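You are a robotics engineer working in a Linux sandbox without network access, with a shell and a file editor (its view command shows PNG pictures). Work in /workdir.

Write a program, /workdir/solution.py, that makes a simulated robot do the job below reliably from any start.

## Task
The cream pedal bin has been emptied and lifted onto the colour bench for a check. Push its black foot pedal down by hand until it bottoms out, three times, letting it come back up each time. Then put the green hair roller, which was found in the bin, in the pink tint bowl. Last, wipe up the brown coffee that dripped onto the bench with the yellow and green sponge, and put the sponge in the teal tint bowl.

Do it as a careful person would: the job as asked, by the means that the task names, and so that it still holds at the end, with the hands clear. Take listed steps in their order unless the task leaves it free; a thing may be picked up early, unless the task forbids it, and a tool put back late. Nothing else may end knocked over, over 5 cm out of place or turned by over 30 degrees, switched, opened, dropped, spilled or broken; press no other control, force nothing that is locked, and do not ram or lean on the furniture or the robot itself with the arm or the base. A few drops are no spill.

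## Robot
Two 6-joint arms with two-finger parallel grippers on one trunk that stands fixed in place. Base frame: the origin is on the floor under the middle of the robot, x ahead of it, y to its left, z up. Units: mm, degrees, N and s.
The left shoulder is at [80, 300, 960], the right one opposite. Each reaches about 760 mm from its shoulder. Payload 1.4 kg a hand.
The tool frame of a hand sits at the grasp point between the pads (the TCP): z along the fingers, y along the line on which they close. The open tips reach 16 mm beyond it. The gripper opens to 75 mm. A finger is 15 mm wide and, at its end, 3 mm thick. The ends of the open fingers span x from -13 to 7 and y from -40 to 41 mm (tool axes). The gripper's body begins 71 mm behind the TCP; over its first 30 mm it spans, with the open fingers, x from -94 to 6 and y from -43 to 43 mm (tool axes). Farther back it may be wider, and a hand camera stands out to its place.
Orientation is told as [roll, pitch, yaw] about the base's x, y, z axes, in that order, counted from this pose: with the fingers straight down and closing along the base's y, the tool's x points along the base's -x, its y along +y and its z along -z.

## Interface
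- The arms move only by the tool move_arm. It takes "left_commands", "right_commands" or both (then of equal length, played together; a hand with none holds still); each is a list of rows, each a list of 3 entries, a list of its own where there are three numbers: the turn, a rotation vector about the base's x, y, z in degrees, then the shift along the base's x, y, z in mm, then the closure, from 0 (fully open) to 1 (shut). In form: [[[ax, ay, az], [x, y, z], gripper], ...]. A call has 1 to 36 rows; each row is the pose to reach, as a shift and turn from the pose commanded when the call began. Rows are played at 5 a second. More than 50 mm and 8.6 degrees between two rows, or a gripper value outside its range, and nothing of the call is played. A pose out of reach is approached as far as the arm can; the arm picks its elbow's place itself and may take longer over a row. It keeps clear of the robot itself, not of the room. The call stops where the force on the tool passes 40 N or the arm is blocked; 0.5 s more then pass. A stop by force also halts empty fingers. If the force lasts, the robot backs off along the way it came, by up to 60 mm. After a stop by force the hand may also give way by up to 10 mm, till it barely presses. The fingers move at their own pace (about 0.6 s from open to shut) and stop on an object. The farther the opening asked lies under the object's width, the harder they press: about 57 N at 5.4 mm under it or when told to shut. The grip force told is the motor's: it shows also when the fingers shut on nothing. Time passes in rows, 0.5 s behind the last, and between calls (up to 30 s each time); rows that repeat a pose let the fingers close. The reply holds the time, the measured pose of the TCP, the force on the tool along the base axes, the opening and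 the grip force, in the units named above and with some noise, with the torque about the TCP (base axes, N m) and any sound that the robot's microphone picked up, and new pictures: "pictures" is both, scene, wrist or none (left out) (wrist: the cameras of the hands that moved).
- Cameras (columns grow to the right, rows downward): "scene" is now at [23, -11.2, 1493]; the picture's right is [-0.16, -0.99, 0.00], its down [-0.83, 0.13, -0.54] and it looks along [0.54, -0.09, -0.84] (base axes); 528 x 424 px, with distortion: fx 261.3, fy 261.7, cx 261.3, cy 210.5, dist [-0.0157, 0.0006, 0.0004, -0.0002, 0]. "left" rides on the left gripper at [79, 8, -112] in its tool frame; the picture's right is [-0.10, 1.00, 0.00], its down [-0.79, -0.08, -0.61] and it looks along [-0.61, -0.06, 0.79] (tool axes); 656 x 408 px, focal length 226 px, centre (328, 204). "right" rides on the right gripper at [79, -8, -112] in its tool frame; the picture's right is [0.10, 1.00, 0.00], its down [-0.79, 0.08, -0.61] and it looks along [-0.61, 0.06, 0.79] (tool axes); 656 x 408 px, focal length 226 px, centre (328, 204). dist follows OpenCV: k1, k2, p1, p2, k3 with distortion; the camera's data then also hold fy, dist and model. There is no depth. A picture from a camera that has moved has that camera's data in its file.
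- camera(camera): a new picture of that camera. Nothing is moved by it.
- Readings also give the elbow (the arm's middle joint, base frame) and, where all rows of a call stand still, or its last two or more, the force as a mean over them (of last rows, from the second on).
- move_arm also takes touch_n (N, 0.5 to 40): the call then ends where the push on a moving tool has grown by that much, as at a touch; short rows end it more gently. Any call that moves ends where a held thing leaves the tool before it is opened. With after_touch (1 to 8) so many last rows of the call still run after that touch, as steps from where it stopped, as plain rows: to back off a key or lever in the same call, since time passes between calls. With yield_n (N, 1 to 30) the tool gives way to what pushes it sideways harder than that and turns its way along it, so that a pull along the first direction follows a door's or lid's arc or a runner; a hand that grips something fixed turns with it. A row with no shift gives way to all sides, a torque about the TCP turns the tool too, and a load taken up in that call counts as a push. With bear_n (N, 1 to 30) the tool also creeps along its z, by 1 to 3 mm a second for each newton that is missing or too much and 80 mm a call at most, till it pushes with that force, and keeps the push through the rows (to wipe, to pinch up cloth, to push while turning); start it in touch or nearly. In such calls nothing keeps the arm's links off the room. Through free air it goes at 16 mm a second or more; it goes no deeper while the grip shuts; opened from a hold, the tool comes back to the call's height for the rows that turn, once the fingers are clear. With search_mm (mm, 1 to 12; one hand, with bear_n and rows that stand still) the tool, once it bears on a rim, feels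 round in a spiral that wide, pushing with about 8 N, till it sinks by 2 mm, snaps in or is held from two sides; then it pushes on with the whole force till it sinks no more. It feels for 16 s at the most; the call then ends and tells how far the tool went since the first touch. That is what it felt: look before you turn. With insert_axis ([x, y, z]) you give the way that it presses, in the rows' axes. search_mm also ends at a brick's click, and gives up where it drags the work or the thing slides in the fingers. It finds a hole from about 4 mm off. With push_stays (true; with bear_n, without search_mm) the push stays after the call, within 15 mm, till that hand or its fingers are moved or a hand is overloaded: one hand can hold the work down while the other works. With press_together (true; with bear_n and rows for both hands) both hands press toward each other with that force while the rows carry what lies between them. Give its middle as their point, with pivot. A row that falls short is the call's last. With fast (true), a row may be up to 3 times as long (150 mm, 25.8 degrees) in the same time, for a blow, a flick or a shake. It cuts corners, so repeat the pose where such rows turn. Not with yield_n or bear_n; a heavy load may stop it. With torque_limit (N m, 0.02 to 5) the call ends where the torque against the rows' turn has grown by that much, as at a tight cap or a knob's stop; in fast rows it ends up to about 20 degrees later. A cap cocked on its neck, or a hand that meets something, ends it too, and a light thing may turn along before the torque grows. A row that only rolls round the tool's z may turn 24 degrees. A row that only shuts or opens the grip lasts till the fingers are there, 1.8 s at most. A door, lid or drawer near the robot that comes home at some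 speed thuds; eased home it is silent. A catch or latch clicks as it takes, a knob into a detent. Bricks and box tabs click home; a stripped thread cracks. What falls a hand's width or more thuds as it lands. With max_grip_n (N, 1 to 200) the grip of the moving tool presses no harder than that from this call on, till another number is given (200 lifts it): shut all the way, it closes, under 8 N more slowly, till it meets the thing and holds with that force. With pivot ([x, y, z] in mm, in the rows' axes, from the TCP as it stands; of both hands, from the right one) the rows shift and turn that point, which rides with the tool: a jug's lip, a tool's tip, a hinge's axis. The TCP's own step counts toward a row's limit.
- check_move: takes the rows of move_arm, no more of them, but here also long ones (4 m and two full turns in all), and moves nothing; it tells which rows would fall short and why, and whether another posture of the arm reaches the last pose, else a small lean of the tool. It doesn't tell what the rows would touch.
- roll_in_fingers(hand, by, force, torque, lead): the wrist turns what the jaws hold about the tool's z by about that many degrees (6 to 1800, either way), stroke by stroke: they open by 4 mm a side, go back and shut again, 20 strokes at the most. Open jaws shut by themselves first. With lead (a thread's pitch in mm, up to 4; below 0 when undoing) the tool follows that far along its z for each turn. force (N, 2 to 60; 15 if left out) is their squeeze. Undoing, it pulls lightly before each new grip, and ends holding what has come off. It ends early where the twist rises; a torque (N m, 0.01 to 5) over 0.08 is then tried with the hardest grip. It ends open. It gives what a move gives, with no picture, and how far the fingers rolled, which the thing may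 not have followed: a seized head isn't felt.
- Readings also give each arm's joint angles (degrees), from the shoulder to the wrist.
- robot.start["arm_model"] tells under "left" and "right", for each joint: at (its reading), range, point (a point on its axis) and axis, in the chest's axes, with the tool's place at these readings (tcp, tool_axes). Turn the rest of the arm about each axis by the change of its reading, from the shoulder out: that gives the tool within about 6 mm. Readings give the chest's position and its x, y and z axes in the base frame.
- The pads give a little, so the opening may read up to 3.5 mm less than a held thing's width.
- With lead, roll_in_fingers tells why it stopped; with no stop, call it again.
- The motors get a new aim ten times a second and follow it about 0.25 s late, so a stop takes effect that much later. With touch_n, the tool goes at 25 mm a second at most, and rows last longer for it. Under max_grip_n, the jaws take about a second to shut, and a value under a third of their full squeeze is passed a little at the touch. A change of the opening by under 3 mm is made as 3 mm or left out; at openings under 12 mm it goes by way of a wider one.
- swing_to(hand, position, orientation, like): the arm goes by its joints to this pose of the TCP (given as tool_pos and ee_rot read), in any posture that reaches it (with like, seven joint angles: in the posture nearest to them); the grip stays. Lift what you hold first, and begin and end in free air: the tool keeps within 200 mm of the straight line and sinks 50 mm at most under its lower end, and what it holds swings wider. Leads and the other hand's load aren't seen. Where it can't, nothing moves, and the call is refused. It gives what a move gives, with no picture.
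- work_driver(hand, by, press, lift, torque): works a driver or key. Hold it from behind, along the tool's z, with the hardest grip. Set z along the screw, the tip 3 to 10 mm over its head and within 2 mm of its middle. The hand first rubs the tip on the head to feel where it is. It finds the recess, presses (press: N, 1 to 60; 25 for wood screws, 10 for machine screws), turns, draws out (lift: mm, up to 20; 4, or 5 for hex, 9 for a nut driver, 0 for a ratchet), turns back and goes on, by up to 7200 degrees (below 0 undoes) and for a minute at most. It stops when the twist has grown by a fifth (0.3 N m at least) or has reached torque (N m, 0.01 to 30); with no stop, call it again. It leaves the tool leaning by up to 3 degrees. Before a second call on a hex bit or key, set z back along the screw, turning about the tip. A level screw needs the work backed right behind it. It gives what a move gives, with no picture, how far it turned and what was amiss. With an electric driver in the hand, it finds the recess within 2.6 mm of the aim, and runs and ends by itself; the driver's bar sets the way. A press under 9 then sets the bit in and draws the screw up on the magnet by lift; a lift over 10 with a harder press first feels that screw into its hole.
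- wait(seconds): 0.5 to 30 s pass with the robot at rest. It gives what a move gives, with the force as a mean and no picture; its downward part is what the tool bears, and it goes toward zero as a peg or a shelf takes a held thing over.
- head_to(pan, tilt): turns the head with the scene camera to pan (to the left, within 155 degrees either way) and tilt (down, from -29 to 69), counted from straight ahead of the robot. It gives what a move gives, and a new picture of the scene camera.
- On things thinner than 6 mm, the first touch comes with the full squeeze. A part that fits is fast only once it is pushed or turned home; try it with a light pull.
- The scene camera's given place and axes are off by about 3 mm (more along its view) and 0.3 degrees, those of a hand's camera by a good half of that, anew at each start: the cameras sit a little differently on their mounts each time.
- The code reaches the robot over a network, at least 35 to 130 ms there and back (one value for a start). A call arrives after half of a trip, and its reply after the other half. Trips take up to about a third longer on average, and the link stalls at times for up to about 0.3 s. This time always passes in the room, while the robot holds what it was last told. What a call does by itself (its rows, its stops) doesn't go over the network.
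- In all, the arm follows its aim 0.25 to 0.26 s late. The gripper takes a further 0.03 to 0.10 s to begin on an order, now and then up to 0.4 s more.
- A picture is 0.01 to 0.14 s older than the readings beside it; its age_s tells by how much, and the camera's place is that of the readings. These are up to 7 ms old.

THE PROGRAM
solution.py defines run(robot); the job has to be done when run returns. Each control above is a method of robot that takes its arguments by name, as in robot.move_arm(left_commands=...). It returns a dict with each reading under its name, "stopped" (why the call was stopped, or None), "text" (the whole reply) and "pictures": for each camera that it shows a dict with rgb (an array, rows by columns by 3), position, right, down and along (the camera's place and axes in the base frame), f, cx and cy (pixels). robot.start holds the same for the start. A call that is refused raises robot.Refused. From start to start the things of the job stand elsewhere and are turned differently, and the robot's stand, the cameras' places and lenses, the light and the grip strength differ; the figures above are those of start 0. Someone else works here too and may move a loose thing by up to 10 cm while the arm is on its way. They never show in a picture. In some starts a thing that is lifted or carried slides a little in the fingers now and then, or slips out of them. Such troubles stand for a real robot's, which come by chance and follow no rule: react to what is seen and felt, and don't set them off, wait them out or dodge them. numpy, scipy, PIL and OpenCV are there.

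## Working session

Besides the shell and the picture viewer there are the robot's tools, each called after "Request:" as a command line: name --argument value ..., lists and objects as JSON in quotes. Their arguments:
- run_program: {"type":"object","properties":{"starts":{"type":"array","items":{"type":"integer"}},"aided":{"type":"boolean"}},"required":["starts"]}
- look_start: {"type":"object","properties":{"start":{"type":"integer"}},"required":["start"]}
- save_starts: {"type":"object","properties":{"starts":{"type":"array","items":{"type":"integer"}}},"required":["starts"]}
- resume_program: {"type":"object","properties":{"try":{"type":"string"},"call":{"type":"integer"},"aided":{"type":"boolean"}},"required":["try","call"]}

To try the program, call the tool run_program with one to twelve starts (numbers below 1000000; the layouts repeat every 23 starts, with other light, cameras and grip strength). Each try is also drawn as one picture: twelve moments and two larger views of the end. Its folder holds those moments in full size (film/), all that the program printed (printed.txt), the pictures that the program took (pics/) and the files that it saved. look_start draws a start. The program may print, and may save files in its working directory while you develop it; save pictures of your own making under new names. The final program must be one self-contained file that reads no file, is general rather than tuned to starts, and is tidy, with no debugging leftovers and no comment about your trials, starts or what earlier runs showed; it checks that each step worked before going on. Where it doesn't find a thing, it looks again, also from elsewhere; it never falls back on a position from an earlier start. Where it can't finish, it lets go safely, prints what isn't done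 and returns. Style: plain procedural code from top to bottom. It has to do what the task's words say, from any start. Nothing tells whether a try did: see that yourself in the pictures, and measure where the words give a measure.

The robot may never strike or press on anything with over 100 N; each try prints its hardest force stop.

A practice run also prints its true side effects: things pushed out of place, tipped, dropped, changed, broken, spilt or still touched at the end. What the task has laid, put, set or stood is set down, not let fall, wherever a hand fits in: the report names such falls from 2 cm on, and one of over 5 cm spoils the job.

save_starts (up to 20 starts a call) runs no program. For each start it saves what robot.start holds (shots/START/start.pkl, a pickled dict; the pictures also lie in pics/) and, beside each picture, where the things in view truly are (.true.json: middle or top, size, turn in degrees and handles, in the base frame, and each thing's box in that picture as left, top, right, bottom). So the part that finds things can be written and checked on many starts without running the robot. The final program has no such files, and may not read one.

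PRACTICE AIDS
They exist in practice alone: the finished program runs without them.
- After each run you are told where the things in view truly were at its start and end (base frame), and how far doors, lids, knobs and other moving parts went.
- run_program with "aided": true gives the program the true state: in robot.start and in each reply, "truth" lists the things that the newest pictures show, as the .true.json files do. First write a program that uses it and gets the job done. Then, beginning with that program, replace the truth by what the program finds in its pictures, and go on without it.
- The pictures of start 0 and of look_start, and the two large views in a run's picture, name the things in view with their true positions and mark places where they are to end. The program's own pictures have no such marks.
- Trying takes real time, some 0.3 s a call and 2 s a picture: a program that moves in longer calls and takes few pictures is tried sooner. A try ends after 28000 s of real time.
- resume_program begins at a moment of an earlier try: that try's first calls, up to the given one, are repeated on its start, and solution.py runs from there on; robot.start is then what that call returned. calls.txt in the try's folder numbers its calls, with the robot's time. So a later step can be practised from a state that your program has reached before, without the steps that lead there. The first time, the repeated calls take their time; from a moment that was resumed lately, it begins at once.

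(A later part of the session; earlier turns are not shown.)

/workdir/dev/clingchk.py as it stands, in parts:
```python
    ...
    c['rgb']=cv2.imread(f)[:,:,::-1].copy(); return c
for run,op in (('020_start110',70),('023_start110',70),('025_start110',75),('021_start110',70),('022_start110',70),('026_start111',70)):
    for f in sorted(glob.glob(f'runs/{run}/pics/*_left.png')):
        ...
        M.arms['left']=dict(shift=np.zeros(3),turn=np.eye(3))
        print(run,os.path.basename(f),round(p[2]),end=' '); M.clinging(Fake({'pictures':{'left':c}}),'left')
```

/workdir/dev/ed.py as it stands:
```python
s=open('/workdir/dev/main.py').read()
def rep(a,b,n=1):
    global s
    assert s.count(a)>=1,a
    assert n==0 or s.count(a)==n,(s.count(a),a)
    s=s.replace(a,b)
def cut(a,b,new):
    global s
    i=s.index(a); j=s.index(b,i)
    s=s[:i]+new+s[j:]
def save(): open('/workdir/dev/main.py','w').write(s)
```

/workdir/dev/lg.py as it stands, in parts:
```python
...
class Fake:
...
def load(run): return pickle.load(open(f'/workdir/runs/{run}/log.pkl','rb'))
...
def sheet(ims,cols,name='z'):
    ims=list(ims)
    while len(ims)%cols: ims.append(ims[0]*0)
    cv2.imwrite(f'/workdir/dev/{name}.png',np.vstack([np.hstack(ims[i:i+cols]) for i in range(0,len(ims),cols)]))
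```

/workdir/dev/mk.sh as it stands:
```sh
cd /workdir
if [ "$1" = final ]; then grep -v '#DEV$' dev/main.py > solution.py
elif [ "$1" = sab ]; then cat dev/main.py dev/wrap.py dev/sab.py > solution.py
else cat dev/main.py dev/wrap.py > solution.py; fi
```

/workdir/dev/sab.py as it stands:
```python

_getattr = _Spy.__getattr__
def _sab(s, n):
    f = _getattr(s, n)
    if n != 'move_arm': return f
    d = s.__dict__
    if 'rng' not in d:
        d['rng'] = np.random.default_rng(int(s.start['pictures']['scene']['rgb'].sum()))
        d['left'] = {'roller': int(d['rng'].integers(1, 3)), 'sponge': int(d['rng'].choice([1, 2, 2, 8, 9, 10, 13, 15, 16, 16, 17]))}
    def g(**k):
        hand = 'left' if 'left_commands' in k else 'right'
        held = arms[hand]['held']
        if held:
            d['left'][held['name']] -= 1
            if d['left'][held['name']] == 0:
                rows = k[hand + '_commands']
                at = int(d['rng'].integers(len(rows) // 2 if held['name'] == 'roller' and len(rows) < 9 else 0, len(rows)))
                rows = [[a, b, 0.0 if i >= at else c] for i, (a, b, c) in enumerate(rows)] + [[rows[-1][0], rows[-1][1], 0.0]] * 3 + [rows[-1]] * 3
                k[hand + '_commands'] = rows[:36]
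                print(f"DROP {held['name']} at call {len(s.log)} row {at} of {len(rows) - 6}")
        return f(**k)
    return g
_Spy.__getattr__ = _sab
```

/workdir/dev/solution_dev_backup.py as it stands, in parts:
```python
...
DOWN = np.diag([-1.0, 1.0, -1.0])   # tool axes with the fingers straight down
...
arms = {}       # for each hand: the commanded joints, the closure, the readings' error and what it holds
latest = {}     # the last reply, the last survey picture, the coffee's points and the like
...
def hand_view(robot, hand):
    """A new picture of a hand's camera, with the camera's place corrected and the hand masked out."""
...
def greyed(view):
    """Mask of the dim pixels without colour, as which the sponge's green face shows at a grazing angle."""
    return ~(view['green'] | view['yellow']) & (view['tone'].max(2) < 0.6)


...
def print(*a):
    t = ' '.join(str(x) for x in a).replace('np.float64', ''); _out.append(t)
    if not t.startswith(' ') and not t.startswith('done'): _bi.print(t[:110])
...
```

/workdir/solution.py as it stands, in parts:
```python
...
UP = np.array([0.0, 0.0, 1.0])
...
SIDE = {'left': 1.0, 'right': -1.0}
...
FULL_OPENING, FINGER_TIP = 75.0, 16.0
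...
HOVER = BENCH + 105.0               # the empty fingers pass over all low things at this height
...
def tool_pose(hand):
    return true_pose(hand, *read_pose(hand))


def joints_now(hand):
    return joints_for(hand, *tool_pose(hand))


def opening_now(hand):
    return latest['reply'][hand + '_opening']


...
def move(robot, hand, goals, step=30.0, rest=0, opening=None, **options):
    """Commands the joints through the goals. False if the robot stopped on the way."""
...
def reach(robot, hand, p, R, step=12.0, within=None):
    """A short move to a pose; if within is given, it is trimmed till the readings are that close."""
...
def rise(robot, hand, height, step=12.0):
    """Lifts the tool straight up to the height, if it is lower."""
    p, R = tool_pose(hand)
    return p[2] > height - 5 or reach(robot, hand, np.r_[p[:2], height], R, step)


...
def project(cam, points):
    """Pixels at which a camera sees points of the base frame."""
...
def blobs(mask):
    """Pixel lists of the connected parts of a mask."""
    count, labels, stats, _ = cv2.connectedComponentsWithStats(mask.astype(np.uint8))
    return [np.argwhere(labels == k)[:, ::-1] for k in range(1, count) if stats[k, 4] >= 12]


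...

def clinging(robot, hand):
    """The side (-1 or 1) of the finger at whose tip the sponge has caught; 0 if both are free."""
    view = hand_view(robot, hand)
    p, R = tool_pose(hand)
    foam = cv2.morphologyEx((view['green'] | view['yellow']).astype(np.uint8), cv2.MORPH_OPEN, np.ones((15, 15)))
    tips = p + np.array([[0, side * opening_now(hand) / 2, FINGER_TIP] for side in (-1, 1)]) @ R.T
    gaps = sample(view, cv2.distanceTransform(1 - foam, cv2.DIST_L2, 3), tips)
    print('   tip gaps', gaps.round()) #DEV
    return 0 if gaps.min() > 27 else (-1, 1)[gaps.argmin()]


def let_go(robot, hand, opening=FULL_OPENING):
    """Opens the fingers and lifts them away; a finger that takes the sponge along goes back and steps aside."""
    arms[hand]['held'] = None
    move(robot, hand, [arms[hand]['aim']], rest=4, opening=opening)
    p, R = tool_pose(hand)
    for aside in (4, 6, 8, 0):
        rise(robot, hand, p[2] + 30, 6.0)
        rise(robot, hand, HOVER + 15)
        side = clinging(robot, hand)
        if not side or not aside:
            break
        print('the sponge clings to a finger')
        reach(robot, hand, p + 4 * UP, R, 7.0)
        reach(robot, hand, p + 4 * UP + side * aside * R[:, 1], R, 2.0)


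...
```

Request:
resume_program --try "019_start111" --call 111 --aided true

```text
start 111: the program ran to its end; ended at 238 s after 3 calls; force stops 0; side effects: benchsponge is still touched; picture: runs/027_start111/film.png
truly, at the start (base frame, mm): pedal middle [511.0, 54.0, 899.0], turned to -0.0 degrees (shut 0.0, open 6.0); hair roller middle [469.0, 4.0, 887.0], turned 165.0 degrees; tint bowl middle [515.0, -229.0, 888.0], turned -4.0 degrees; sponge middle [421.0, 234.0, 876.0]; tint bowl middle [672.0, 261.0, 888.0], turned -90.0 degrees; middle right top colour drawer middle [547.0, -368.0, 660.0], slid to 0.0 (shut 0.0, open 352.0); tint brush middle [465.0, 589.0, 863.0], turned 0.0 degrees; tint bowl middle [672.0, 441.0, 888.0], turned -90.0 degrees; tint brush middle [465.0, 659.0, 863.0], turned 0.0 degrees; kitchen scale tare button middle [624.0, 564.0, 879.0], slid to -0.0 (shut 0.0, open 2.0); pedal bin middle [661.0, 54.0, 1032.0], turned -90.0 degrees; hair tress middle [744.0, -272.0, 863.0], its own corners [[615.0, -229.0, 863.0], [613.0, -304.0, 863.0], [873.0, -309.0, 863.0], [874.0, -234.0, 863.0]], 100% lying open; middle left colour door middle [388.0, 227.0, 458.0], turned to 0.0 degrees (shut 0.0, open 100.0); hair tress middle [744.0, -372.0, 863.0], its own corners [[615.0, -329.0, 863.0], [613.0, -404.0, 863.0], [873.0, -409.0, 863.0], [874.0, -334.0, 864.0]], 100% lying open
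truly, at the end (base frame, mm): pedal middle [511.0, 54.0, 899.0], turned to -0.0 degrees (shut 0.0, open 6.0); hair roller middle [504.0, -227.0, 891.0], turned 136.0 degrees; tint bowl middle [515.0, -229.0, 888.0], turned -4.0 degrees; sponge middle [670.0, 282.0, 949.0]; tint bowl middle [672.0, 261.0, 888.0], turned -90.0 degrees; tint bowl middle [672.0, 441.0, 888.0], turned -90.0 degrees; 30 vol developer bottle middle [880.0, 269.0, 966.0], turned -90.0 degrees; 30 vol developer pump middle [854.0, 269.0, 1105.0], slid to -0.0 (shut 0.0, open 13.0); pedal bin middle [661.0, 54.0, 1032.0], turned -90.0 degrees; 20 vol developer bottle middle [880.0, 399.0, 966.0], turned -90.0 degrees; 20 vol developer pump middle [854.0, 399.0, 1105.0], slid to -0.0 (shut 0.0, open 13.0); wringer crank middle [749.0, 550.0, 1069.0], turned to 0.0 degrees (shut 0.0, open 360.0); pedal bin lid middle [660.0, 54.0, 1223.0], turned to -0.0 degrees (shut 0.0, open 94.0); colour cream tube middle [730.0, 610.0, 1080.0], turned -90.0 degrees; kitchen scale middle [710.0, 619.0, 869.0], turned -90.0 degrees; foil dispenser lid middle [947.0, 30.0, 970.0], turned to -0.0 degrees (shut 0.0, open 100.0)
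truly, parts that move: pedal turns from 0 (shut) to 6 (open) degrees: -0 at the start, -0 to -0 on the way, -0 at the end; middle right top colour drawer slides from 0 (shut) to 352 (open) mm: 0 at the start, 0 to 0 on the way, 0 at the end; kitchen scale tare button slides from 0 (shut) to 2 (open) mm: -0 at the start, -0 to -0 on the way, -0 at the end; middle left colour door turns from 0 (shut) to 100 (open) degrees: 0 at the start, 0 to 0 on the way, 0 at the end; 30 vol developer pump slides from 0 (shut) to 13 (open) mm: -0 at the start, -0 to -0 on the way, -0 at the end; 20 vol developer pump slides from 0 (shut) to 13 (open) mm: -0 at the start, -0 to -0 on the way, -0 at the end; wringer crank turns from 0 (shut) to 360 (open) degrees: 0 at the start, 0 to 0 on the way, 0 at the end; foil dispenser lid turns from 0 (shut) to 100 (open) degrees: -0 at the start, -0 to -0 on the way, -0 at the end
   tip gaps [61. 37.]
[674.3 275.3 981.5] [[671.0, 283.0, 947.0]]
```

```bash
cd /workdir && sh dev/mk.sh && python -c "import ast;ast.parse(open('/workdir/solution.py').read())"
```

```text
(no output)
```

```bash
cd /workdir && export OMP_NUM_THREADS=1 && ls runs/027_start111/pics && cat > dev/clingshow.py <<'EOF'
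import sys; sys.path.insert(0,'dev')
from lg import *
import glob,json,os
A=np.array([[-0.10,1.0,0.0],[-0.79,-0.08,-0.61],[-0.61,-0.06,0.79]]); u,_,vt=np.linalg.svd(A); A=u@vt
def pic(f):
    c=json.load(open(f[:-4]+'.json')); c={k:(np.array(v) if isinstance(v,list) else v) for k,v in c.items()}
    c['rgb']=cv2.imread(f)[:,:,::-1].copy(); return c
def setup(f,op):
    c=pic(f); R=np.array([c['right'],c['down'],c['along']]).T@A; p=c['position']-R@[79,8,-112]
    M.latest['reply']={'left_tool_pos':p,'left_ee_rot':Rot.from_matrix(R@DOWN).as_euler('xyz',degrees=True),'left_opening':op}
    M.arms['left']=dict(shift=np.zeros(3),turn=np.eye(3))
    return Fake({'pictures':{'left':c}})
if __name__=='__main__':
    ims=[]
    for f in (sorted(glob.glob('runs/027_start111/pics/*_left.png'))[-1],'runs/026_start111/pics/149_left.png'):
        v=M.hand_view(setup(f,75),'left'); im=v['rgb'][:,:,::-1].copy(); ims.append(im.copy())
        im[v['green']]=(0,255,0); im[v['yellow']]=(0,255,255); im[greyed(v)&~v['teal']&v['known']]=(255,0,255); ims.append(im)
        print(v['tone'][140:165:5,340].round(2).tolist())
    sheet(ims,2)
EOF
python dev/clingshow.py
```

```text
142_left.json
142_left.png
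[[0.3700000047683716, 0.5199999809265137, 0.4699999988079071], [0.3499999940395355, 0.47999998927116394, 0.44999998807907104], [0.3499999940395355, 0.4699999988079071, 0.44999998807907104], [0.33000001311302185, 0.41999998688697815, 0.41999998688697815], [0.3199999928474426, 0.4000000059604645, 0.4000000059604645]]
[[0.3799999952316284, 0.550000011920929, 0.6299999952316284], [0.4300000071525574, 0.12999999523162842, 0.1599999964237213], [0.47999998927116394, 0.12999999523162842, 0.1599999964237213], [0.6700000166893005, 0.1899999976158142, 0.2199999988079071], [0.6499999761581421, 0.1599999964237213, 0.20000000298023224]]
```

View /workdir/dev/z.png

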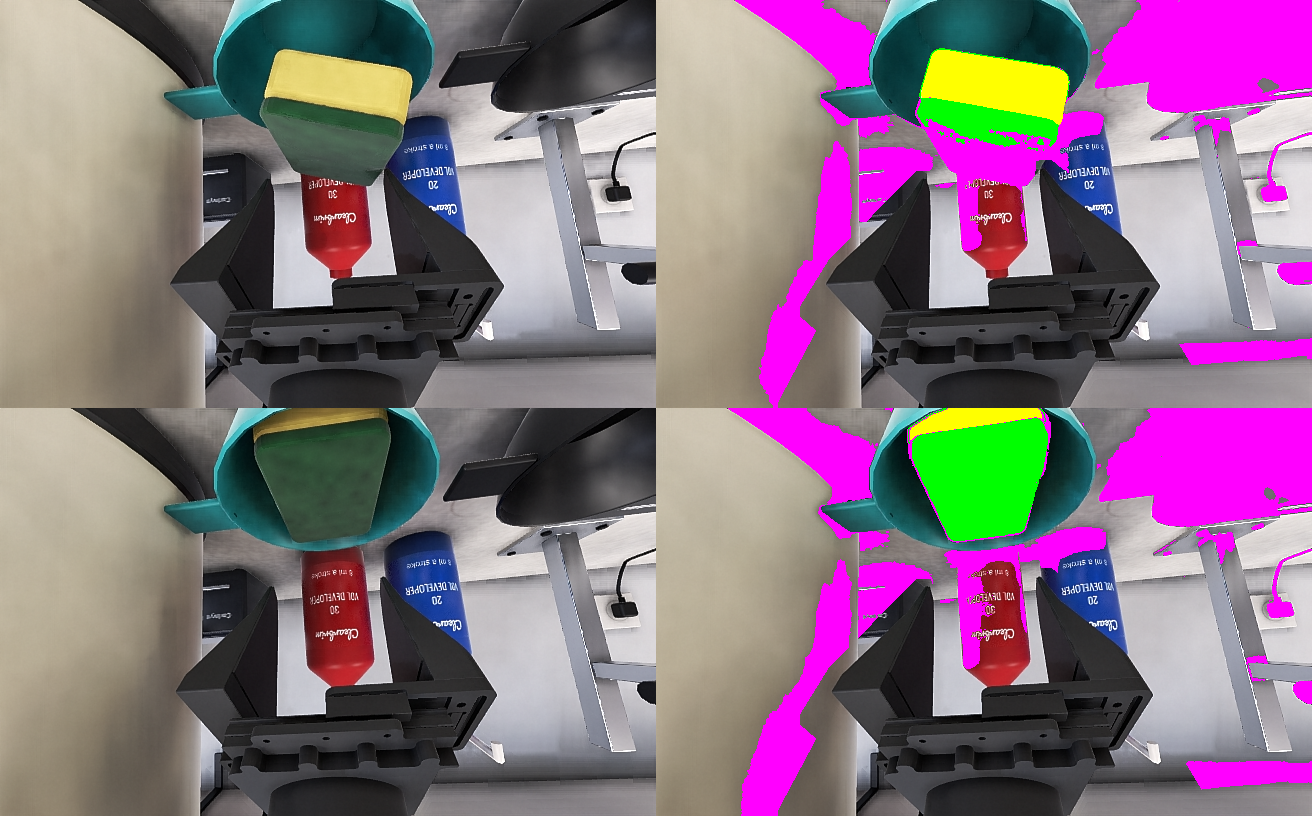

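```bash
cd /workdir && export OMP_NUM_THREADS=1 && python - <<'EOF'
import sys; sys.path.insert(0,'dev')
from ed import *
cut('''def clinging(robot''','''def let_go(robot''','''def clinging(robot, hand):
    """The side (-1 or 1) of the finger at whose tip the sponge has caught; 0 if both are free."""
    view = hand_view(robot, hand)
    p, R = tool_pose(hand)
    tips = project(view, p + np.array([[0, side * opening_now(hand) / 2, FINGER_TIP] for side in (-1, 1)]) @ R.T)
    red, green, blue = cv2.split(view['tone'])
    foam = view['green'] | view['yellow'] | greyed(view) & ~view['teal'] & (green > red + 0.05) & (green > blue - 0.01)
    for blob in blobs(cv2.morphologyEx(foam.astype(np.uint8), cv2.MORPH_OPEN, np.ones((15, 15)))):
        gaps = np.linalg.norm(blob - tips[:, None], axis=2).min(1)
        if len(blob) > 2500: print('   foam', len(blob), gaps.round()) #DEV
        if len(blob) > 7000 and gaps.min() < 42:        # near the camera, and at a tip
            return (-1, 1)[gaps.argmin()]
    return 0


''')
rep("rise(robot, hand, HOVER + 15)","rise(robot, hand, HOVER + 20)")
save()
EOF
sed -i "s/(('020_start110',70)/(('027_start111',75),('020_start110',70)/; s/M.clinging(Fake({'pictures':{'left':c}}),'left')/print('  ->',M.clinging(Fake({'pictures':{'left':c}}),'left'))/" dev/clingchk.py; python dev/clingchk.py | paste - - | cut -c1-110
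cat dev/main.py > solution.py && cat >> solution.py <<'EOF'


def run(robot):
    latest.update(reply=robot.start, head=None, coffee=None, regrips=0, alarms=0)
    for hand in SIDE:
        arms[hand] = dict(shift=np.zeros(3), turn=np.eye(3), doubts=0, trim=np.zeros(6), closure=1 - 70 / 75, held=None, parked=False)
        arms[hand]['aim'] = joints_now(hand)
    hand = 'left'
    p, R = np.array([674.7, 276.4, 908.2]), tool_pose(hand)[1]
    T = lambda: print(tool_pose(hand)[0], [t['centre'] for t in latest['reply'].get('truth') or [] if t['name'] == 'sponge'])
    move(robot, hand, [arms[hand]['aim']], rest=4, opening=75)
    for aside in (4, 6, 8, 0):
        rise(robot, hand, p[2] + 30, 6.0)
        rise(robot, hand, HOVER + 20)
        side = clinging(robot, hand); T()
        if not side or not aside:
            break
        print('the sponge clings to a finger', side)
        reach(robot, hand, p + 4 * UP, R, 7.0); T()
        reach(robot, hand, p + 4 * UP + side * aside * R[:, 1], R, 2.0); T()
EOF
```

```text
027_start111 142_left.png 982    foam 15109 [28. 11.]	  -> 1
020_start110 158_left.png 970    foam 18711 [23. 12.]	  -> 1
023_start110 163_left.png 955    foam 14279 [18.  9.]	  -> 1
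023_start110 165_left.png 957    foam 14913 [17.  9.]	  -> 1
023_start110 167_left.png 964    foam 17208 [21. 11.]	  -> 1
023_start110 169_left.png 963    foam 16727 [20. 10.]	  -> 1
023_start110 171_left.png 972    foam 18101 [18. 10.]	  -> 1
025_start110 160_left.png 970    foam 18990 [25. 12.]	  -> 1
025_start110 166_left.png 986    foam 13507 [80. 73.]	  -> 0
025_start110 175_left.png 985    foam 13669 [79. 77.]	  -> 0
021_start110 165_left.png 954    foam 10193 [32. 31.]	  -> 1
021_start110 167_left.png 964    foam 12155 [42. 42.]	  -> 0
021_start110 169_left.png 977    foam 14064 [55. 56.]	  -> 0
022_start110 164_left.png 954    foam 10399 [32. 31.]	  -> 1
022_start110 166_left.png 964    foam 12423 [43. 43.]	  -> 0
022_start110 168_left.png 976    foam 14250 [55. 57.]	  -> 0
022_start110 170_left.png 976    foam 14251 [55. 57.]	  -> 0
026_start111 145_left.png 960    foam 11885 [36. 36.]	  -> 1
026_start111 147_left.png 971    foam 14080 [49. 47.]	  -> 0
026_start111 149_left.png 977    foam 14606 [56. 54.]	  -> 0
026_start111 152_left.png 975    foam 13410 [52. 50.]	  -> 0
```

Request:
resume_program --try "019_start111" --call 111 --aided true

```text
start 111: the program ran to its end; ended at 247 s after 8 calls; force stops 0; side effects: none; picture: runs/028_start111/film.png
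truly, at the start (base frame, mm): pedal middle [511.0, 54.0, 899.0], turned to -0.0 degrees (shut 0.0, open 6.0); hair roller middle [469.0, 4.0, 887.0], turned 165.0 degrees; tint bowl middle [515.0, -229.0, 888.0], turned -4.0 degrees; sponge middle [421.0, 234.0, 876.0]; tint bowl middle [672.0, 261.0, 888.0], turned -90.0 degrees; middle right top colour drawer middle [547.0, -368.0, 660.0], slid to 0.0 (shut 0.0, open 352.0); tint brush middle [465.0, 589.0, 863.0], turned 0.0 degrees; tint bowl middle [672.0, 441.0, 888.0], turned -90.0 degrees; tint brush middle [465.0, 659.0, 863.0], turned 0.0 degrees; kitchen scale tare button middle [624.0, 564.0, 879.0], slid to -0.0 (shut 0.0, open 2.0); pedal bin middle [661.0, 54.0, 1032.0], turned -90.0 degrees; hair tress middle [744.0, -272.0, 863.0], its own corners [[615.0, -229.0, 863.0], [613.0, -304.0, 863.0], [873.0, -309.0, 863.0], [874.0, -234.0, 863.0]], 100% lying open; middle left colour door middle [388.0, 227.0, 458.0], turned to 0.0 degrees (shut 0.0, open 100.0); hair tress middle [744.0, -372.0, 863.0], its own corners [[615.0, -329.0, 863.0], [613.0, -404.0, 863.0], [873.0, -409.0, 863.0], [874.0, -334.0, 864.0]], 100% lying open
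truly, at the end (base frame, mm): pedal middle [511.0, 54.0, 899.0], turned to -0.0 degrees (shut 0.0, open 6.0); hair roller middle [504.0, -227.0, 891.0], turned 136.0 degrees; tint bowl middle [515.0, -229.0, 888.0], turned -4.0 degrees; sponge middle [672.0, 279.0, 897.0]; tint bowl middle [672.0, 261.0, 888.0], turned -90.0 degrees; tint bowl middle [672.0, 441.0, 888.0], turned -90.0 degrees; 30 vol developer pump middle [854.0, 269.0, 1105.0], slid to -0.0 (shut 0.0, open 13.0); 30 vol developer bottle middle [880.0, 269.0, 966.0], turned -90.0 degrees; pedal bin middle [661.0, 54.0, 1032.0], turned -90.0 degrees; 20 vol developer bottle middle [880.0, 399.0, 966.0], turned -90.0 degrees; wringer crank middle [749.0, 550.0, 1069.0], turned to 0.0 degrees (shut 0.0, open 360.0); pedal bin lid middle [660.0, 54.0, 1223.0], turned to -0.0 degrees (shut 0.0, open 94.0); colour cream tube middle [730.0, 610.0, 1080.0], turned -90.0 degrees; kitchen scale middle [710.0, 619.0, 869.0], turned -90.0 degrees; foil dispenser lid middle [947.0, 30.0, 970.0], turned to -0.0 degrees (shut 0.0, open 100.0); tint brush middle [465.0, 589.0, 863.0], turned 0.0 degrees
truly, parts that move: pedal turns from 0 (shut) to 6 (open) degrees: -0 at the start, -0 to -0 on the way, -0 at the end; middle right top colour drawer slides from 0 (shut) to 352 (open) mm: 0 at the start, 0 to 0 on the way, 0 at the end; kitchen scale tare button slides from 0 (shut) to 2 (open) mm: -0 at the start, -0 to -0 on the way, -0 at the end; middle left colour door turns from 0 (shut) to 100 (open) degrees: 0 at the start, 0 to 0 on the way, 0 at the end; 30 vol developer pump slides from 0 (shut) to 13 (open) mm: -0 at the start, -0 to -0 on the way, -0 at the end; 20 vol developer pump slides from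 0 (shut) to 13 (open) mm: -0 at the start, -0 to -0 on the way, -0 at the end; wringer crank turns from 0 (shut) to 360 (open) degrees: 0 at the start, 0 to 0 on the way, 0 at the end; foil dispenser lid turns from 0 (shut) to 100 (open) degrees: -0 at the start, -0 to -0 on the way, -0 at the end
   foam 12800 [24. 10.]
[675.2 275.1 991.9] [[673.0, 283.0, 958.0]]
the sponge clings to a finger 1
[676.  275.7 917.8] [[672.0, 279.0, 896.0]]
[674.9 280.  918.9] [[672.0, 279.0, 897.0]]
   foam 11027 [86. 89.]
[675.9 279.2 997.9] [[672.0, 279.0, 897.0]]
```

```bash
cd /workdir && sh dev/mk.sh && python -c "import ast;ast.parse(open('/workdir/solution.py').read())"
```

```text
(no output)
```

```bash
cd /workdir && ls && ls dev runs | tail -80 && wc -l dev/main.py && cat dev/mk.sh
```

```text
dev
pics
runs
shots
solution.py
start0
005_start0
006_start2
007_start0
007_start2
008_start0
008_start17
008_start19
008_start2
009_start10
009_start14
009_start17
009_start19
009_start20
009_start5
010_start10
010_start20
010_start24
010_start26
011_start29
011_start30
011_start32
011_start34
011_start35
011_start36
012_start34
012_start38
012_start39
012_start41
012_start44
012_start45
013_start38
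014_start38
015_start38
015_start41
015_start55
015_start62
016_start46
016_start47
016_start48
016_start49
016_start51
016_start52
016_start53
016_start56
017_start56
017_start57
017_start58
017_start59
017_start60
017_start61
017_start63
017_start65
017_start66
017_start67
017_start68
017_start79
018_start56
018_start60
018_start65
019_start101
019_start102
019_start103
019_start104
019_start105
019_start106
019_start107
019_start108
019_start109
019_start110
019_start111
019_start112
020_start110
021_start110
022_start110
023_start110
024_start110
025_start110
026_start111
027_start111
028_start111
1201 dev/main.py
cd /workdir
if [ "$1" = final ]; then grep -v '#DEV$' dev/main.py > solution.py
elif [ "$1" = sab ]; then cat dev/main.py dev/wrap.py dev/sab.py > solution.py
else cat dev/main.py dev/wrap.py > solution.py; fi
```

```bash
cd /workdir && sed -n 1,420p dev/main.py
```

```text
"""Presses the bin's pedal three times, puts the hair roller in the pink bowl,
wipes up the coffee with the sponge and puts the sponge in the teal bowl.

Things are found by matching their outlines in the scene camera. Close to a thing, the
hand's camera tells where the fingers truly are. Units: mm, degrees, N.
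"""
from itertools import product

import cv2
import numpy as np
from scipy.optimize import least_squares
from scipy.spatial.transform import Rotation as Rot

BENCH = 860.0                       # height of the bench top
UP = np.array([0.0, 0.0, 1.0])
DOWN = np.diag([-1.0, 1.0, -1.0])   # tool axes with the fingers straight down
SIDE = {'left': 1.0, 'right': -1.0}

UPPER_ARM, FOREARM, WRIST_LINK, FOREARM_BEND = 264.0, 252.3, 74.0, 13.8
WRIST_POINT = np.array([-44.0, 0.0, -166.3])        # in the tool frame
STIFFNESS = np.array([80, 80, 80, 10, 10, 10])      # of the joints, N m per radian
FRICTION_LAG = np.array([0.15, 0.5, 0.4, 0.4, 0.15, 0.2])
FULL_OPENING, FINGER_TIP = 75.0, 16.0

PEDAL_TOP, PEDAL_STROKE, BIN_HEIGHT = 44.0, 26.0, 345.0
BIN_MIDDLE = np.array([150.0, 0.0, 0.0])            # from the pedal, which is the bin's origin
BOWL_HEIGHT, BOWL_RADIUS = 56.0, 66.0
BOWL_INSIDE = (40, 50, 57, 64), (4, 14, 32, BOWL_HEIGHT)    # radii and heights
HOVER = BENCH + 105.0               # the empty fingers pass over all low things at this height
WIPE_FORCE = 5.5
CARRIER = {'roller': 'right', 'sponge': 'left'}     # the hand on the side of the thing's bowl

world = {}      # the things as last seen, by name
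arms = {}       # for each hand: the commanded joints, the closure, the readings' error and what it holds
latest = {}     # the last reply, the last survey picture, the coffee's points and the like


# ---------------------------------------------------------------- shapes

def rings(*profile):
    """Points on a body of revolution, given as (radius, height) pairs."""
    a = np.linspace(0, 2 * np.pi, 24, endpoint=False)
    return np.vstack([np.c_[r * np.cos(a), r * np.sin(a), np.full(24, z)] for r, z in profile])


def block(x0, x1, half_y, z0, z1, bevel=3.0):
    """Corners of a box with bevelled upright edges."""
    plan = [(x0, half_y - bevel), (x0 + bevel, half_y), (x1 - bevel, half_y), (x1, half_y - bevel)]
    return np.array([[x, s * y, z] for x, y in plan for s in (-1, 1) for z in (z0, z1)], float)


def bowl(colour):
    body = rings((40, 0), (51, 14), (58, 32), (BOWL_RADIUS, BOWL_HEIGHT))
    return dict(parts=[(body, colour), (block(60, 101, 15, 52, 55, 1), colour)], yaws=range(0, 360, 30),
                solids=[(0, 0, 0, BOWL_RADIUS, BOWL_HEIGHT), (82, 20, 15, 0, BOWL_HEIGHT)])


def sponge(parts, turn, width, height, grip_height):
    return dict(parts=parts, yaws=range(0, turn, 30), solids=[(0, 45, width / 2, 0, height)],
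                width=width, height=height, grip_height=grip_height, pinch=0.53 * width, squeeze=18)


def roller(points, yaws, solid, grip_height):
    return dict(parts=[(points, 'green')], yaws=yaws, solids=[solid],
                width=40, height=solid[4], grip_height=grip_height, pinch=24, squeeze=12)


# parts: convex pieces with their colour; solids: (middle x, half x, half y, rounding, top);
# pinch and squeeze: the opening that is asked for to hold the thing, and the most force for it
SHAPES = {
    'bin': dict(parts=[(rings((123, 0), (123, 28)) + BIN_MIDDLE, 'dark'),
                       (rings((122, 28), (122, 200)) + BIN_MIDDLE, None),
                       (block(-20, 26, 45, 32, PEDAL_TOP, 6), 'dark')],
                solids=[(BIN_MIDDLE[0], 0, 0, 126, BIN_HEIGHT + 30), (2, 23, 45, 0, PEDAL_TOP)]),
    'pink bowl': bowl('pink'),
    'teal bowl': bowl('teal'),
    'sponge': sponge([(block(-45, 45, 30, 0, 24), 'yellow'), (block(-45, 45, 30, 24, 32), 'green')], 180, 60, 32, 20),
    'sponge upside down': sponge([(block(-45, 45, 30, 0, 8), 'green'), (block(-45, 45, 30, 8, 32), 'yellow')],
                                 180, 60, 32, 20),
    'sponge on its side': sponge([(block(-45, 45, 12, 0, 60) - [0, 4, 0], 'yellow'),
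                                  (block(-45, 45, 4, 0, 60, 1) + [0, 12, 0], 'green')], 360, 32, 60, 33),
    'roller': roller(rings((18.7, 0), (18.7, 55)), [0], (0, 0, 0, 20, 55), 33),
    'roller lying': roller(rings((18, -27.5), (18, 27.5))[:, ::-1] + 18 * UP, range(0, 180, 30),
                           (0, 28, 18, 0, 36), 22),
}


def all_points(parts):
    return np.vstack([points for points, _ in parts])


def placed(points, at, yaw):
    """A shape's points for a thing that stands on the bench."""
    return points @ Rot.from_euler('z', yaw, degrees=True).as_matrix().T + [at[0], at[1], BENCH]


def level(heading):
    return np.array([np.cos(np.radians(heading)), np.sin(np.radians(heading)), 0.0])


def level_grid(xs, ys, z):
    x, y = np.meshgrid(xs, ys, indexing='ij')
    return np.stack([x, y, np.full_like(x, z)], -1)


# ---------------------------------------------------------------- arm geometry

def orient(heading, tilt, lean=0.0, roll=0.0):
    """Tool axes with the fingers tilted from straight down toward the heading."""
    turn = Rot.from_euler('ZXY', [heading, lean, -tilt], degrees=True) * Rot.from_euler('z', roll, degrees=True)
    return turn.as_matrix() @ DOWN


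def arm_base(hand):
    return np.array([60.0, 300.0 * SIDE[hand], 960.0])


def bearing(hand, point):
    """Heading from the arm's base to a point."""
    return np.degrees(np.arctan2(point[1] - arm_base(hand)[1], point[0] - arm_base(hand)[0]))


def joints_for(hand, p, R):
    """The six joint readings at which the tool truly has this pose; out of reach, the arm is stretched toward it."""
    p, R = p - arms[hand]['shift'], arms[hand]['turn'].T @ R
    wrist = p + R @ WRIST_POINT - arm_base(hand)
    swing = np.arctan2(wrist[1], wrist[0])
    out, fingers = level(np.degrees(swing)), R[:, 2]
    tilt = np.arctan2(fingers @ out, -fingers[2])
    motor = np.cos(tilt) * out + np.sin(tilt) * UP
    r, h = wrist @ out - 20 - WRIST_LINK * np.sin(tilt), wrist[2] + WRIST_LINK * np.cos(tilt)
    bend = np.arccos(np.clip((r * r + h * h - UPPER_ARM ** 2 - FOREARM ** 2) / (2 * UPPER_ARM * FOREARM), -1, 1))
    shoulder = np.arctan2(r, h) - np.arctan2(FOREARM * np.sin(bend), UPPER_ARM + FOREARM * np.cos(bend))
    elbow = bend + np.radians(FOREARM_BEND)
    return np.degrees([swing, shoulder, elbow, np.pi - tilt - shoulder - elbow,
                       np.arcsin(fingers[1] * out[0] - fingers[0] * out[1]),
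                       np.arctan2(-R[:, 1] @ motor, -R[:, 0] @ motor)])


def chain(hand, q):
    """The tool's position and axes as they are read, and a point and the direction of each joint's axis."""
    a = np.radians(q)
    out, across = level(q[0]), level(q[0] + 90)
    ray = lambda angle: np.sin(angle) * out + np.cos(angle) * UP
    shoulder = arm_base(hand) + 20 * out
    elbow = shoulder + UPPER_ARM * ray(a[1])
    knuckle = elbow + FOREARM * ray(a[1] + a[2] - np.radians(FOREARM_BEND))
    link, motor = ray(a[1:4].sum()), ray(a[1:4].sum() - np.pi / 2)
    wrist = knuckle + WRIST_LINK * link
    fingers = np.cos(a[4]) * link + np.sin(a[4]) * across
    side = np.cos(a[4]) * across - np.sin(a[4]) * link
    R = np.array([-np.cos(a[5]) * motor - np.sin(a[5]) * side, np.cos(a[5]) * side - np.sin(a[5]) * motor, fingers]).T
    return (wrist - R @ WRIST_POINT, R, np.array([arm_base(hand), shoulder, elbow, knuckle, wrist, wrist]),
            np.array([UP, across, across, across, motor, -fingers]))


def true_pose(hand, p, R):
    """A tool pose as it is read, corrected by what the hand's camera has shown."""
    return p + arms[hand]['shift'], arms[hand]['turn'] @ R


def pose_at(hand, q):
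    return true_pose(hand, *chain(hand, q)[:2])


def spare_reach(q):
    """How much farther the arm could stretch; negative near the end of a wrist joint's range."""
    if abs(q[3]) > 83 or abs(q[4]) > 75 or abs(q[5]) > 110:
        return -1.0
    return (UPPER_ARM + FOREARM) * (1 - np.cos(np.radians(q[2] - FOREARM_BEND) / 2))


def joints_within_reach(hand, p, R):
    """Joint angles for the pose, with the fingers tilted farther outward if the reach needs it."""
    outward = Rot.from_rotvec(-level(bearing(hand, p) + 90), degrees=True).as_matrix()
    for _ in range(20):
        q = joints_for(hand, p, R)
        if q[2] > FOREARM_BEND + 14:
            break
        R = outward @ R
    return q


def give(hand, q, force, moment=(0.0, 0.0, 0.0)):
    """How far the soft joints must be commanded beyond q for the tool to exert this load."""
    p, _, points, axes = chain(hand, q)
    return np.degrees((axes * (np.cross(p - points, force) / 1000 + moment)).sum(1) / STIFFNESS)


def finger_balls():
    """Balls (x, y, z, radius) that fill one finger, y counted from its pad."""
    sections = ((14, -9, 4), (4, -15, 7), (-10, -26, 12), (-25, -42, 17), (-42, -62, 22), (-58, -84, 25))
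    return np.array([[x, thick / 2, z, thick / 2 + 1] for z, back, thick in sections
                     for x in np.linspace(back + thick / 2, 7 - thick / 2, (20 - back) // 14 + 1)])


FINGER_BALLS = finger_balls()
BODY_BALLS = np.array([[x, y, -85, 19] for x in (-80, -56, -32, -8) for y in (-30, 0, 30)]
                      + [[-44, 0, z, 33] for z in (-115, -140, -166, -190)]
                      + [[x, 4, -120, 9] for x in (0, 20, 40, 60)] + [[84, 8, -118, 17]], float)


def arm_balls(hand, q, opening):
    """Middles and radii of balls that fill the hand, its camera, the wrist and the arm."""
    (p, R), (points, axes) = pose_at(hand, q), chain(hand, q)[2:]
    pad = FINGER_BALLS + [0, opening / 2, 0, 0]
    tool = np.vstack([pad, pad * [1, -1, 1, 1], BODY_BALLS * [1, SIDE[hand], 1, 1]])
    motors = [points[4] + 50 * axes[4], points[4] + 75 * axes[4], points[3] + 40 * axes[4]]
    links = [*np.linspace(points[3], points[2], 6), *np.linspace(points[2], points[1], 6)[1:4]]
    return (np.vstack([p + tool[:, :3] @ R.T, np.array(motors + links) + arms[hand]['shift']]),
            np.r_[tool[:, 3], [35] * 3, [40] * 9])


def solids(but=()):
    """Rows (x, y, cos, sin, half x, half y, rounding, top) for the things on the bench."""
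    return np.array([[*(thing['at'] + x * level(thing['yaw'])[:2]), *level(thing['yaw'])[:2], *size]
                     for name, thing in world.items() if name not in but
                     for x, *size in SHAPES[thing['shape']]['solids']]).reshape(-1, 8)


def distances(points, obstacles):
    """For each point, the distance to the nearest of the solids."""
    x, y, cos, sin, half_x, half_y, rounding, top = obstacles.T
    dx, dy = points[:, :1] - x, points[:, 1:2] - y
    a, b = np.abs(dx * cos + dy * sin) - half_x, np.abs(dy * cos - dx * sin) - half_y
    plan = np.hypot(np.maximum(a, 0), np.maximum(b, 0)) + np.minimum(np.maximum(a, b), 0) - rounding
    above = points[:, 2:] - BENCH - top
    gap = np.hypot(np.maximum(plan, 0), np.maximum(above, 0)) + np.minimum(np.maximum(plan, above), 0)
    return gap.min(1, initial=500.0)


def held_parts(held, slid=(0.0, 0.0, 0.0)):
    """The held thing's parts in the tool frame, if it has slid so far along x and z and swung so far."""
    middle, axes = held['middle'] + [slid[0], 0, slid[1]], orient(0, held['tilt'] + slid[2])
    return [(middle + points @ axes, colour) for points, colour in held['parts']]


def held_points(hand, p, R):
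    """The held thing's corners when the tool has this pose."""
    return p + all_points(held_parts(arms[hand]['held'])) @ R.T


def clearance(hand, q, opening, obstacles, free_tips=False):
    """The least gap between the arm with its load and the room, less an allowance for the hand's uncertain lean."""
    p, R = pose_at(hand, q)
    middles, radii = arm_balls(hand, q, opening)
    lever = np.linalg.norm(middles - p, axis=1)
    gaps = np.where(free_tips & (lever < 40), 500.0, distances(middles, obstacles))
    gaps = np.minimum(gaps, np.where(lever < 70, 500.0, middles[:, 2] - BENCH))
    gap = (gaps - radii - 0.06 * np.minimum(lever, 150)).min()
    return min(gap, distances(held_points(hand, p, R), obstacles).min()) if arms[hand]['held'] else gap


# ---------------------------------------------------------------- moving

def read_pose(hand):
    reply = latest['reply']
    return (np.array(reply[hand + '_tool_pos'], float),
            Rot.from_euler('xyz', reply[hand + '_ee_rot'], degrees=True).as_matrix() @ DOWN)


def tool_pose(hand):
    return true_pose(hand, *read_pose(hand))


def joints_now(hand):
    return joints_for(hand, *tool_pose(hand))


def opening_now(hand):
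    return latest['reply'][hand + '_opening']


def between(hand, q0, q1, step):
    """Joint rows from q0 to q1, with the tool going at most about step mm from one to the next."""
    length = np.linalg.norm(chain(hand, q1)[0] - chain(hand, q0)[0])
    count = int(np.ceil(max(length / step, np.abs(q1 - q0).max() / 8, 1)))
    while True:
        rows = np.linspace(q0, q1, count + 1)
        poses = [chain(hand, q)[:2] for q in rows]
        if all(np.linalg.norm(p1 - p0) < 45 and np.trace(R1 @ R0.T) > 1 + 2 * np.cos(np.radians(8))
               for (p0, R0), (p1, R1) in zip(poses, poses[1:])):
            return list(rows[1:])
        count += 1


def regain(robot, hand):
    """A stop changes the commanded pose: lifts the hand off what it met and reads that pose anew."""
    arm, before = arms[hand], joints_now(hand)
    rows = [[[0, 0, 0], (k * (6 * UP - level(before[0]))).tolist(), arm['closure']] for k in range(1, 11)]
    for _ in range(3):
        latest['reply'] = robot.move_arm(**{hand + '_commands': rows})
        if not latest['reply']['stopped']:
            break
    arm['aim'] = joints_now(hand) + FRICTION_LAG * np.tanh(joints_now(hand) - before)
    arm['trim'] = np.zeros(6)


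def move(robot, hand, goals, step=30.0, rest=0, opening=None, **options):
    """Commands the joints through the goals. False if the robot stopped on the way."""
    arm = arms[hand]
    if opening is not None:
        arm['closure'] = 1 - opening / FULL_OPENING
    path = [q for q0, q1 in zip([arm['aim']] + goals, goals) for q in between(hand, q0, q1, step)]
    path += [goals[-1]] * rest
    latest['heard'] = ''
    while path:
        part, path = path[:36], path[36:]
        p0, R0 = chain(hand, arm['aim'])[:2]
        rows = [[Rot.from_matrix(R @ R0.T).as_rotvec(degrees=True).tolist(), (p - p0).tolist(), arm['closure']]
                for p, R, _, _ in (chain(hand, q) for q in part)]
        reply = latest['reply'] = robot.move_arm(**{hand + '_commands': rows}, **options)
        latest['heard'] += ''.join(line for line in reply['text'].splitlines() if line.startswith('heard'))
        arm['aim'] = part[-1]
        if reply['stopped']:
            print(f"{hand} arm: {reply['stopped']}")
            regain(robot, hand)
            return False
    return True


def miss_size(miss, R):
    """The length of a miss, in which the part across the fingers counts double."""
    return np.linalg.norm(miss @ R * [1, 2, 1])


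def reach(robot, hand, p, R, step=12.0, within=None):
    """A short move to a pose; if within is given, it is trimmed till the readings are that close."""
    arm, goal = arms[hand], joints_within_reach(hand, p, R)
    lead = FRICTION_LAG * np.tanh((goal - joints_now(hand)) / 0.3)
    for _ in range(4):
        if not move(robot, hand, [goal + lead + arm['trim']], step):
            return False
        if not within:
            break
        arm['trim'] = np.clip(arm['trim'] + 0.8 * (goal - joints_now(hand)), -1.5, 1.5)
        if miss_size(tool_pose(hand)[0] - p, R) < within:
            break
    return True


def travel(robot, hand, p, R, opening=None):
    """A long move through free air, drawn back and raised as far as the things in the way need."""
    start, goal = joints_now(hand), joints_within_reach(hand, p, R)
    obstacles = solids()
    gap = lambda q: clearance(hand, q, max(opening_now(hand), opening or 0), obstacles)
    wanted = min(25.0, gap(start) - 1, gap(goal) - 1)

    def withdrawn(q, back, lift):
        at, axes = pose_at(hand, q)
        return joints_within_reach(hand, at - back * level(q[0]) + lift * UP, axes)

    best = None
    back_cost = 3 if arms[hand]['held'] else 1          # what is carried is to stay over the bench
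    for back, lift in sorted(product((0, 50, 100, 160), (0, 30, 70)), key=lambda way: back_cost * way[0] + way[1]):
        route = [withdrawn(start, back, lift), withdrawn(goal, back, lift), goal]
        rows = [q for q0, q1 in zip([start] + route, route) for q in np.linspace(q0, q1, 10)]
        least = min(gap(q) for q in rows) - 50 * any(abs(q[3]) > 87 for q in route)
        if best is None or least > best[0]:
            best = least, route
        if least >= wanted:
            break
    arms[hand].update(parked=False, trim=np.zeros(6))
    return move(robot, hand, best[1], 22.0 if arms[hand]['held'] else 32.0, opening=opening)


def rise(robot, hand, height, step=12.0):
    """Lifts the tool straight up to the height, if it is lower."""
    p, R = tool_pose(hand)
    return p[2] > height - 5 or reach(robot, hand, np.r_[p[:2], height], R, step)


def park(robot, hand):
    """Swings an empty arm out to its side, clear of the bench and of the scene camera's view."""
    if not arms[hand]['parked']:
        rise(robot, hand, HOVER + 10, 20.0)
        arms[hand]['parked'] = travel(robot, hand, np.array([200, 540 * SIDE[hand], 1010.0]),
                                      orient(60 * SIDE[hand], 20), FULL_OPENING)


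# ---------------------------------------------------------------- seeing

def project(cam, points):
    """Pixels at which a camera sees points of the base frame."""
    rel = np.atleast_2d(points) - cam['position']
    depth = np.maximum(rel @ cam['along'], 5.0)
    x, y = rel @ cam['right'] / depth, rel @ cam['down'] / depth
    if 'dist' in cam:
        k1, k2, p1, p2, k3 = cam['dist']
        r = np.minimum(x * x + y * y, 4.0)
        gain = 1 + r * (k1 + r * (k2 + r * k3))
        x, y = (x * gain + 2 * p1 * x * y + p2 * (r + 2 * x * x),
                y * gain + 2 * p2 * x * y + p1 * (r + 2 * y * y))
    return np.c_[cam['f'] * x + cam['cx'], cam.get('fy', cam['f']) * y + cam['cy']]


def back_project(cam, pixels, height):
    """Points at the given height that lie behind the pixels."""
    lens = np.array([[cam['f'], 0, cam['cx']], [0, cam.get('fy', cam['f']), cam['cy']], [0, 0, 1]])
    flat = cv2.undistortPoints(np.array(pixels, float).reshape(-1, 1, 2), lens,
                               np.array(cam.get('dist', np.zeros(5)), float))[:, 0]
    rays = cam['along'] + flat[:, :1] * cam['right'] + flat[:, 1:] * cam['down']
    return cam['position'] + rays * (height - cam['position'][2]) / np.minimum(rays[:, 2:], -1e-3)


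def sample(cam, image, points):
    """Values of an image at points of the base frame; zero outside of it."""
    u = np.rint(project(cam, points.reshape(-1, 3))).astype(int)
    inside = (u >= 0).all(1) & (u < image.shape[1::-1]).all(1)
    values = np.zeros((len(u),) + image.shape[2:], image.dtype)
    values[inside] = image[u[inside, 1], u[inside, 0]]
    return values.reshape(points.shape[:-1] + image.shape[2:])


def read_picture(cam):
    """Adds to a picture its colours relative to the white bench and a mask for each colour."""
    pixels = np.mgrid[0:cam['rgb'].shape[1]:5, 0:cam['rgb'].shape[0]:5].reshape(2, -1).T
    spots, colours = back_project(cam, pixels, BENCH), cam['rgb'][pixels[:, 1], pixels[:, 0]].astype(float)
    pale = (colours.min(1) > 60) & (colours.min(1) > 0.7 * colours.max(1))
    on_top = pale & (np.abs(spots[:, 0] - 530) < 130) & (np.abs(spots[:, 1]) < 560)
```

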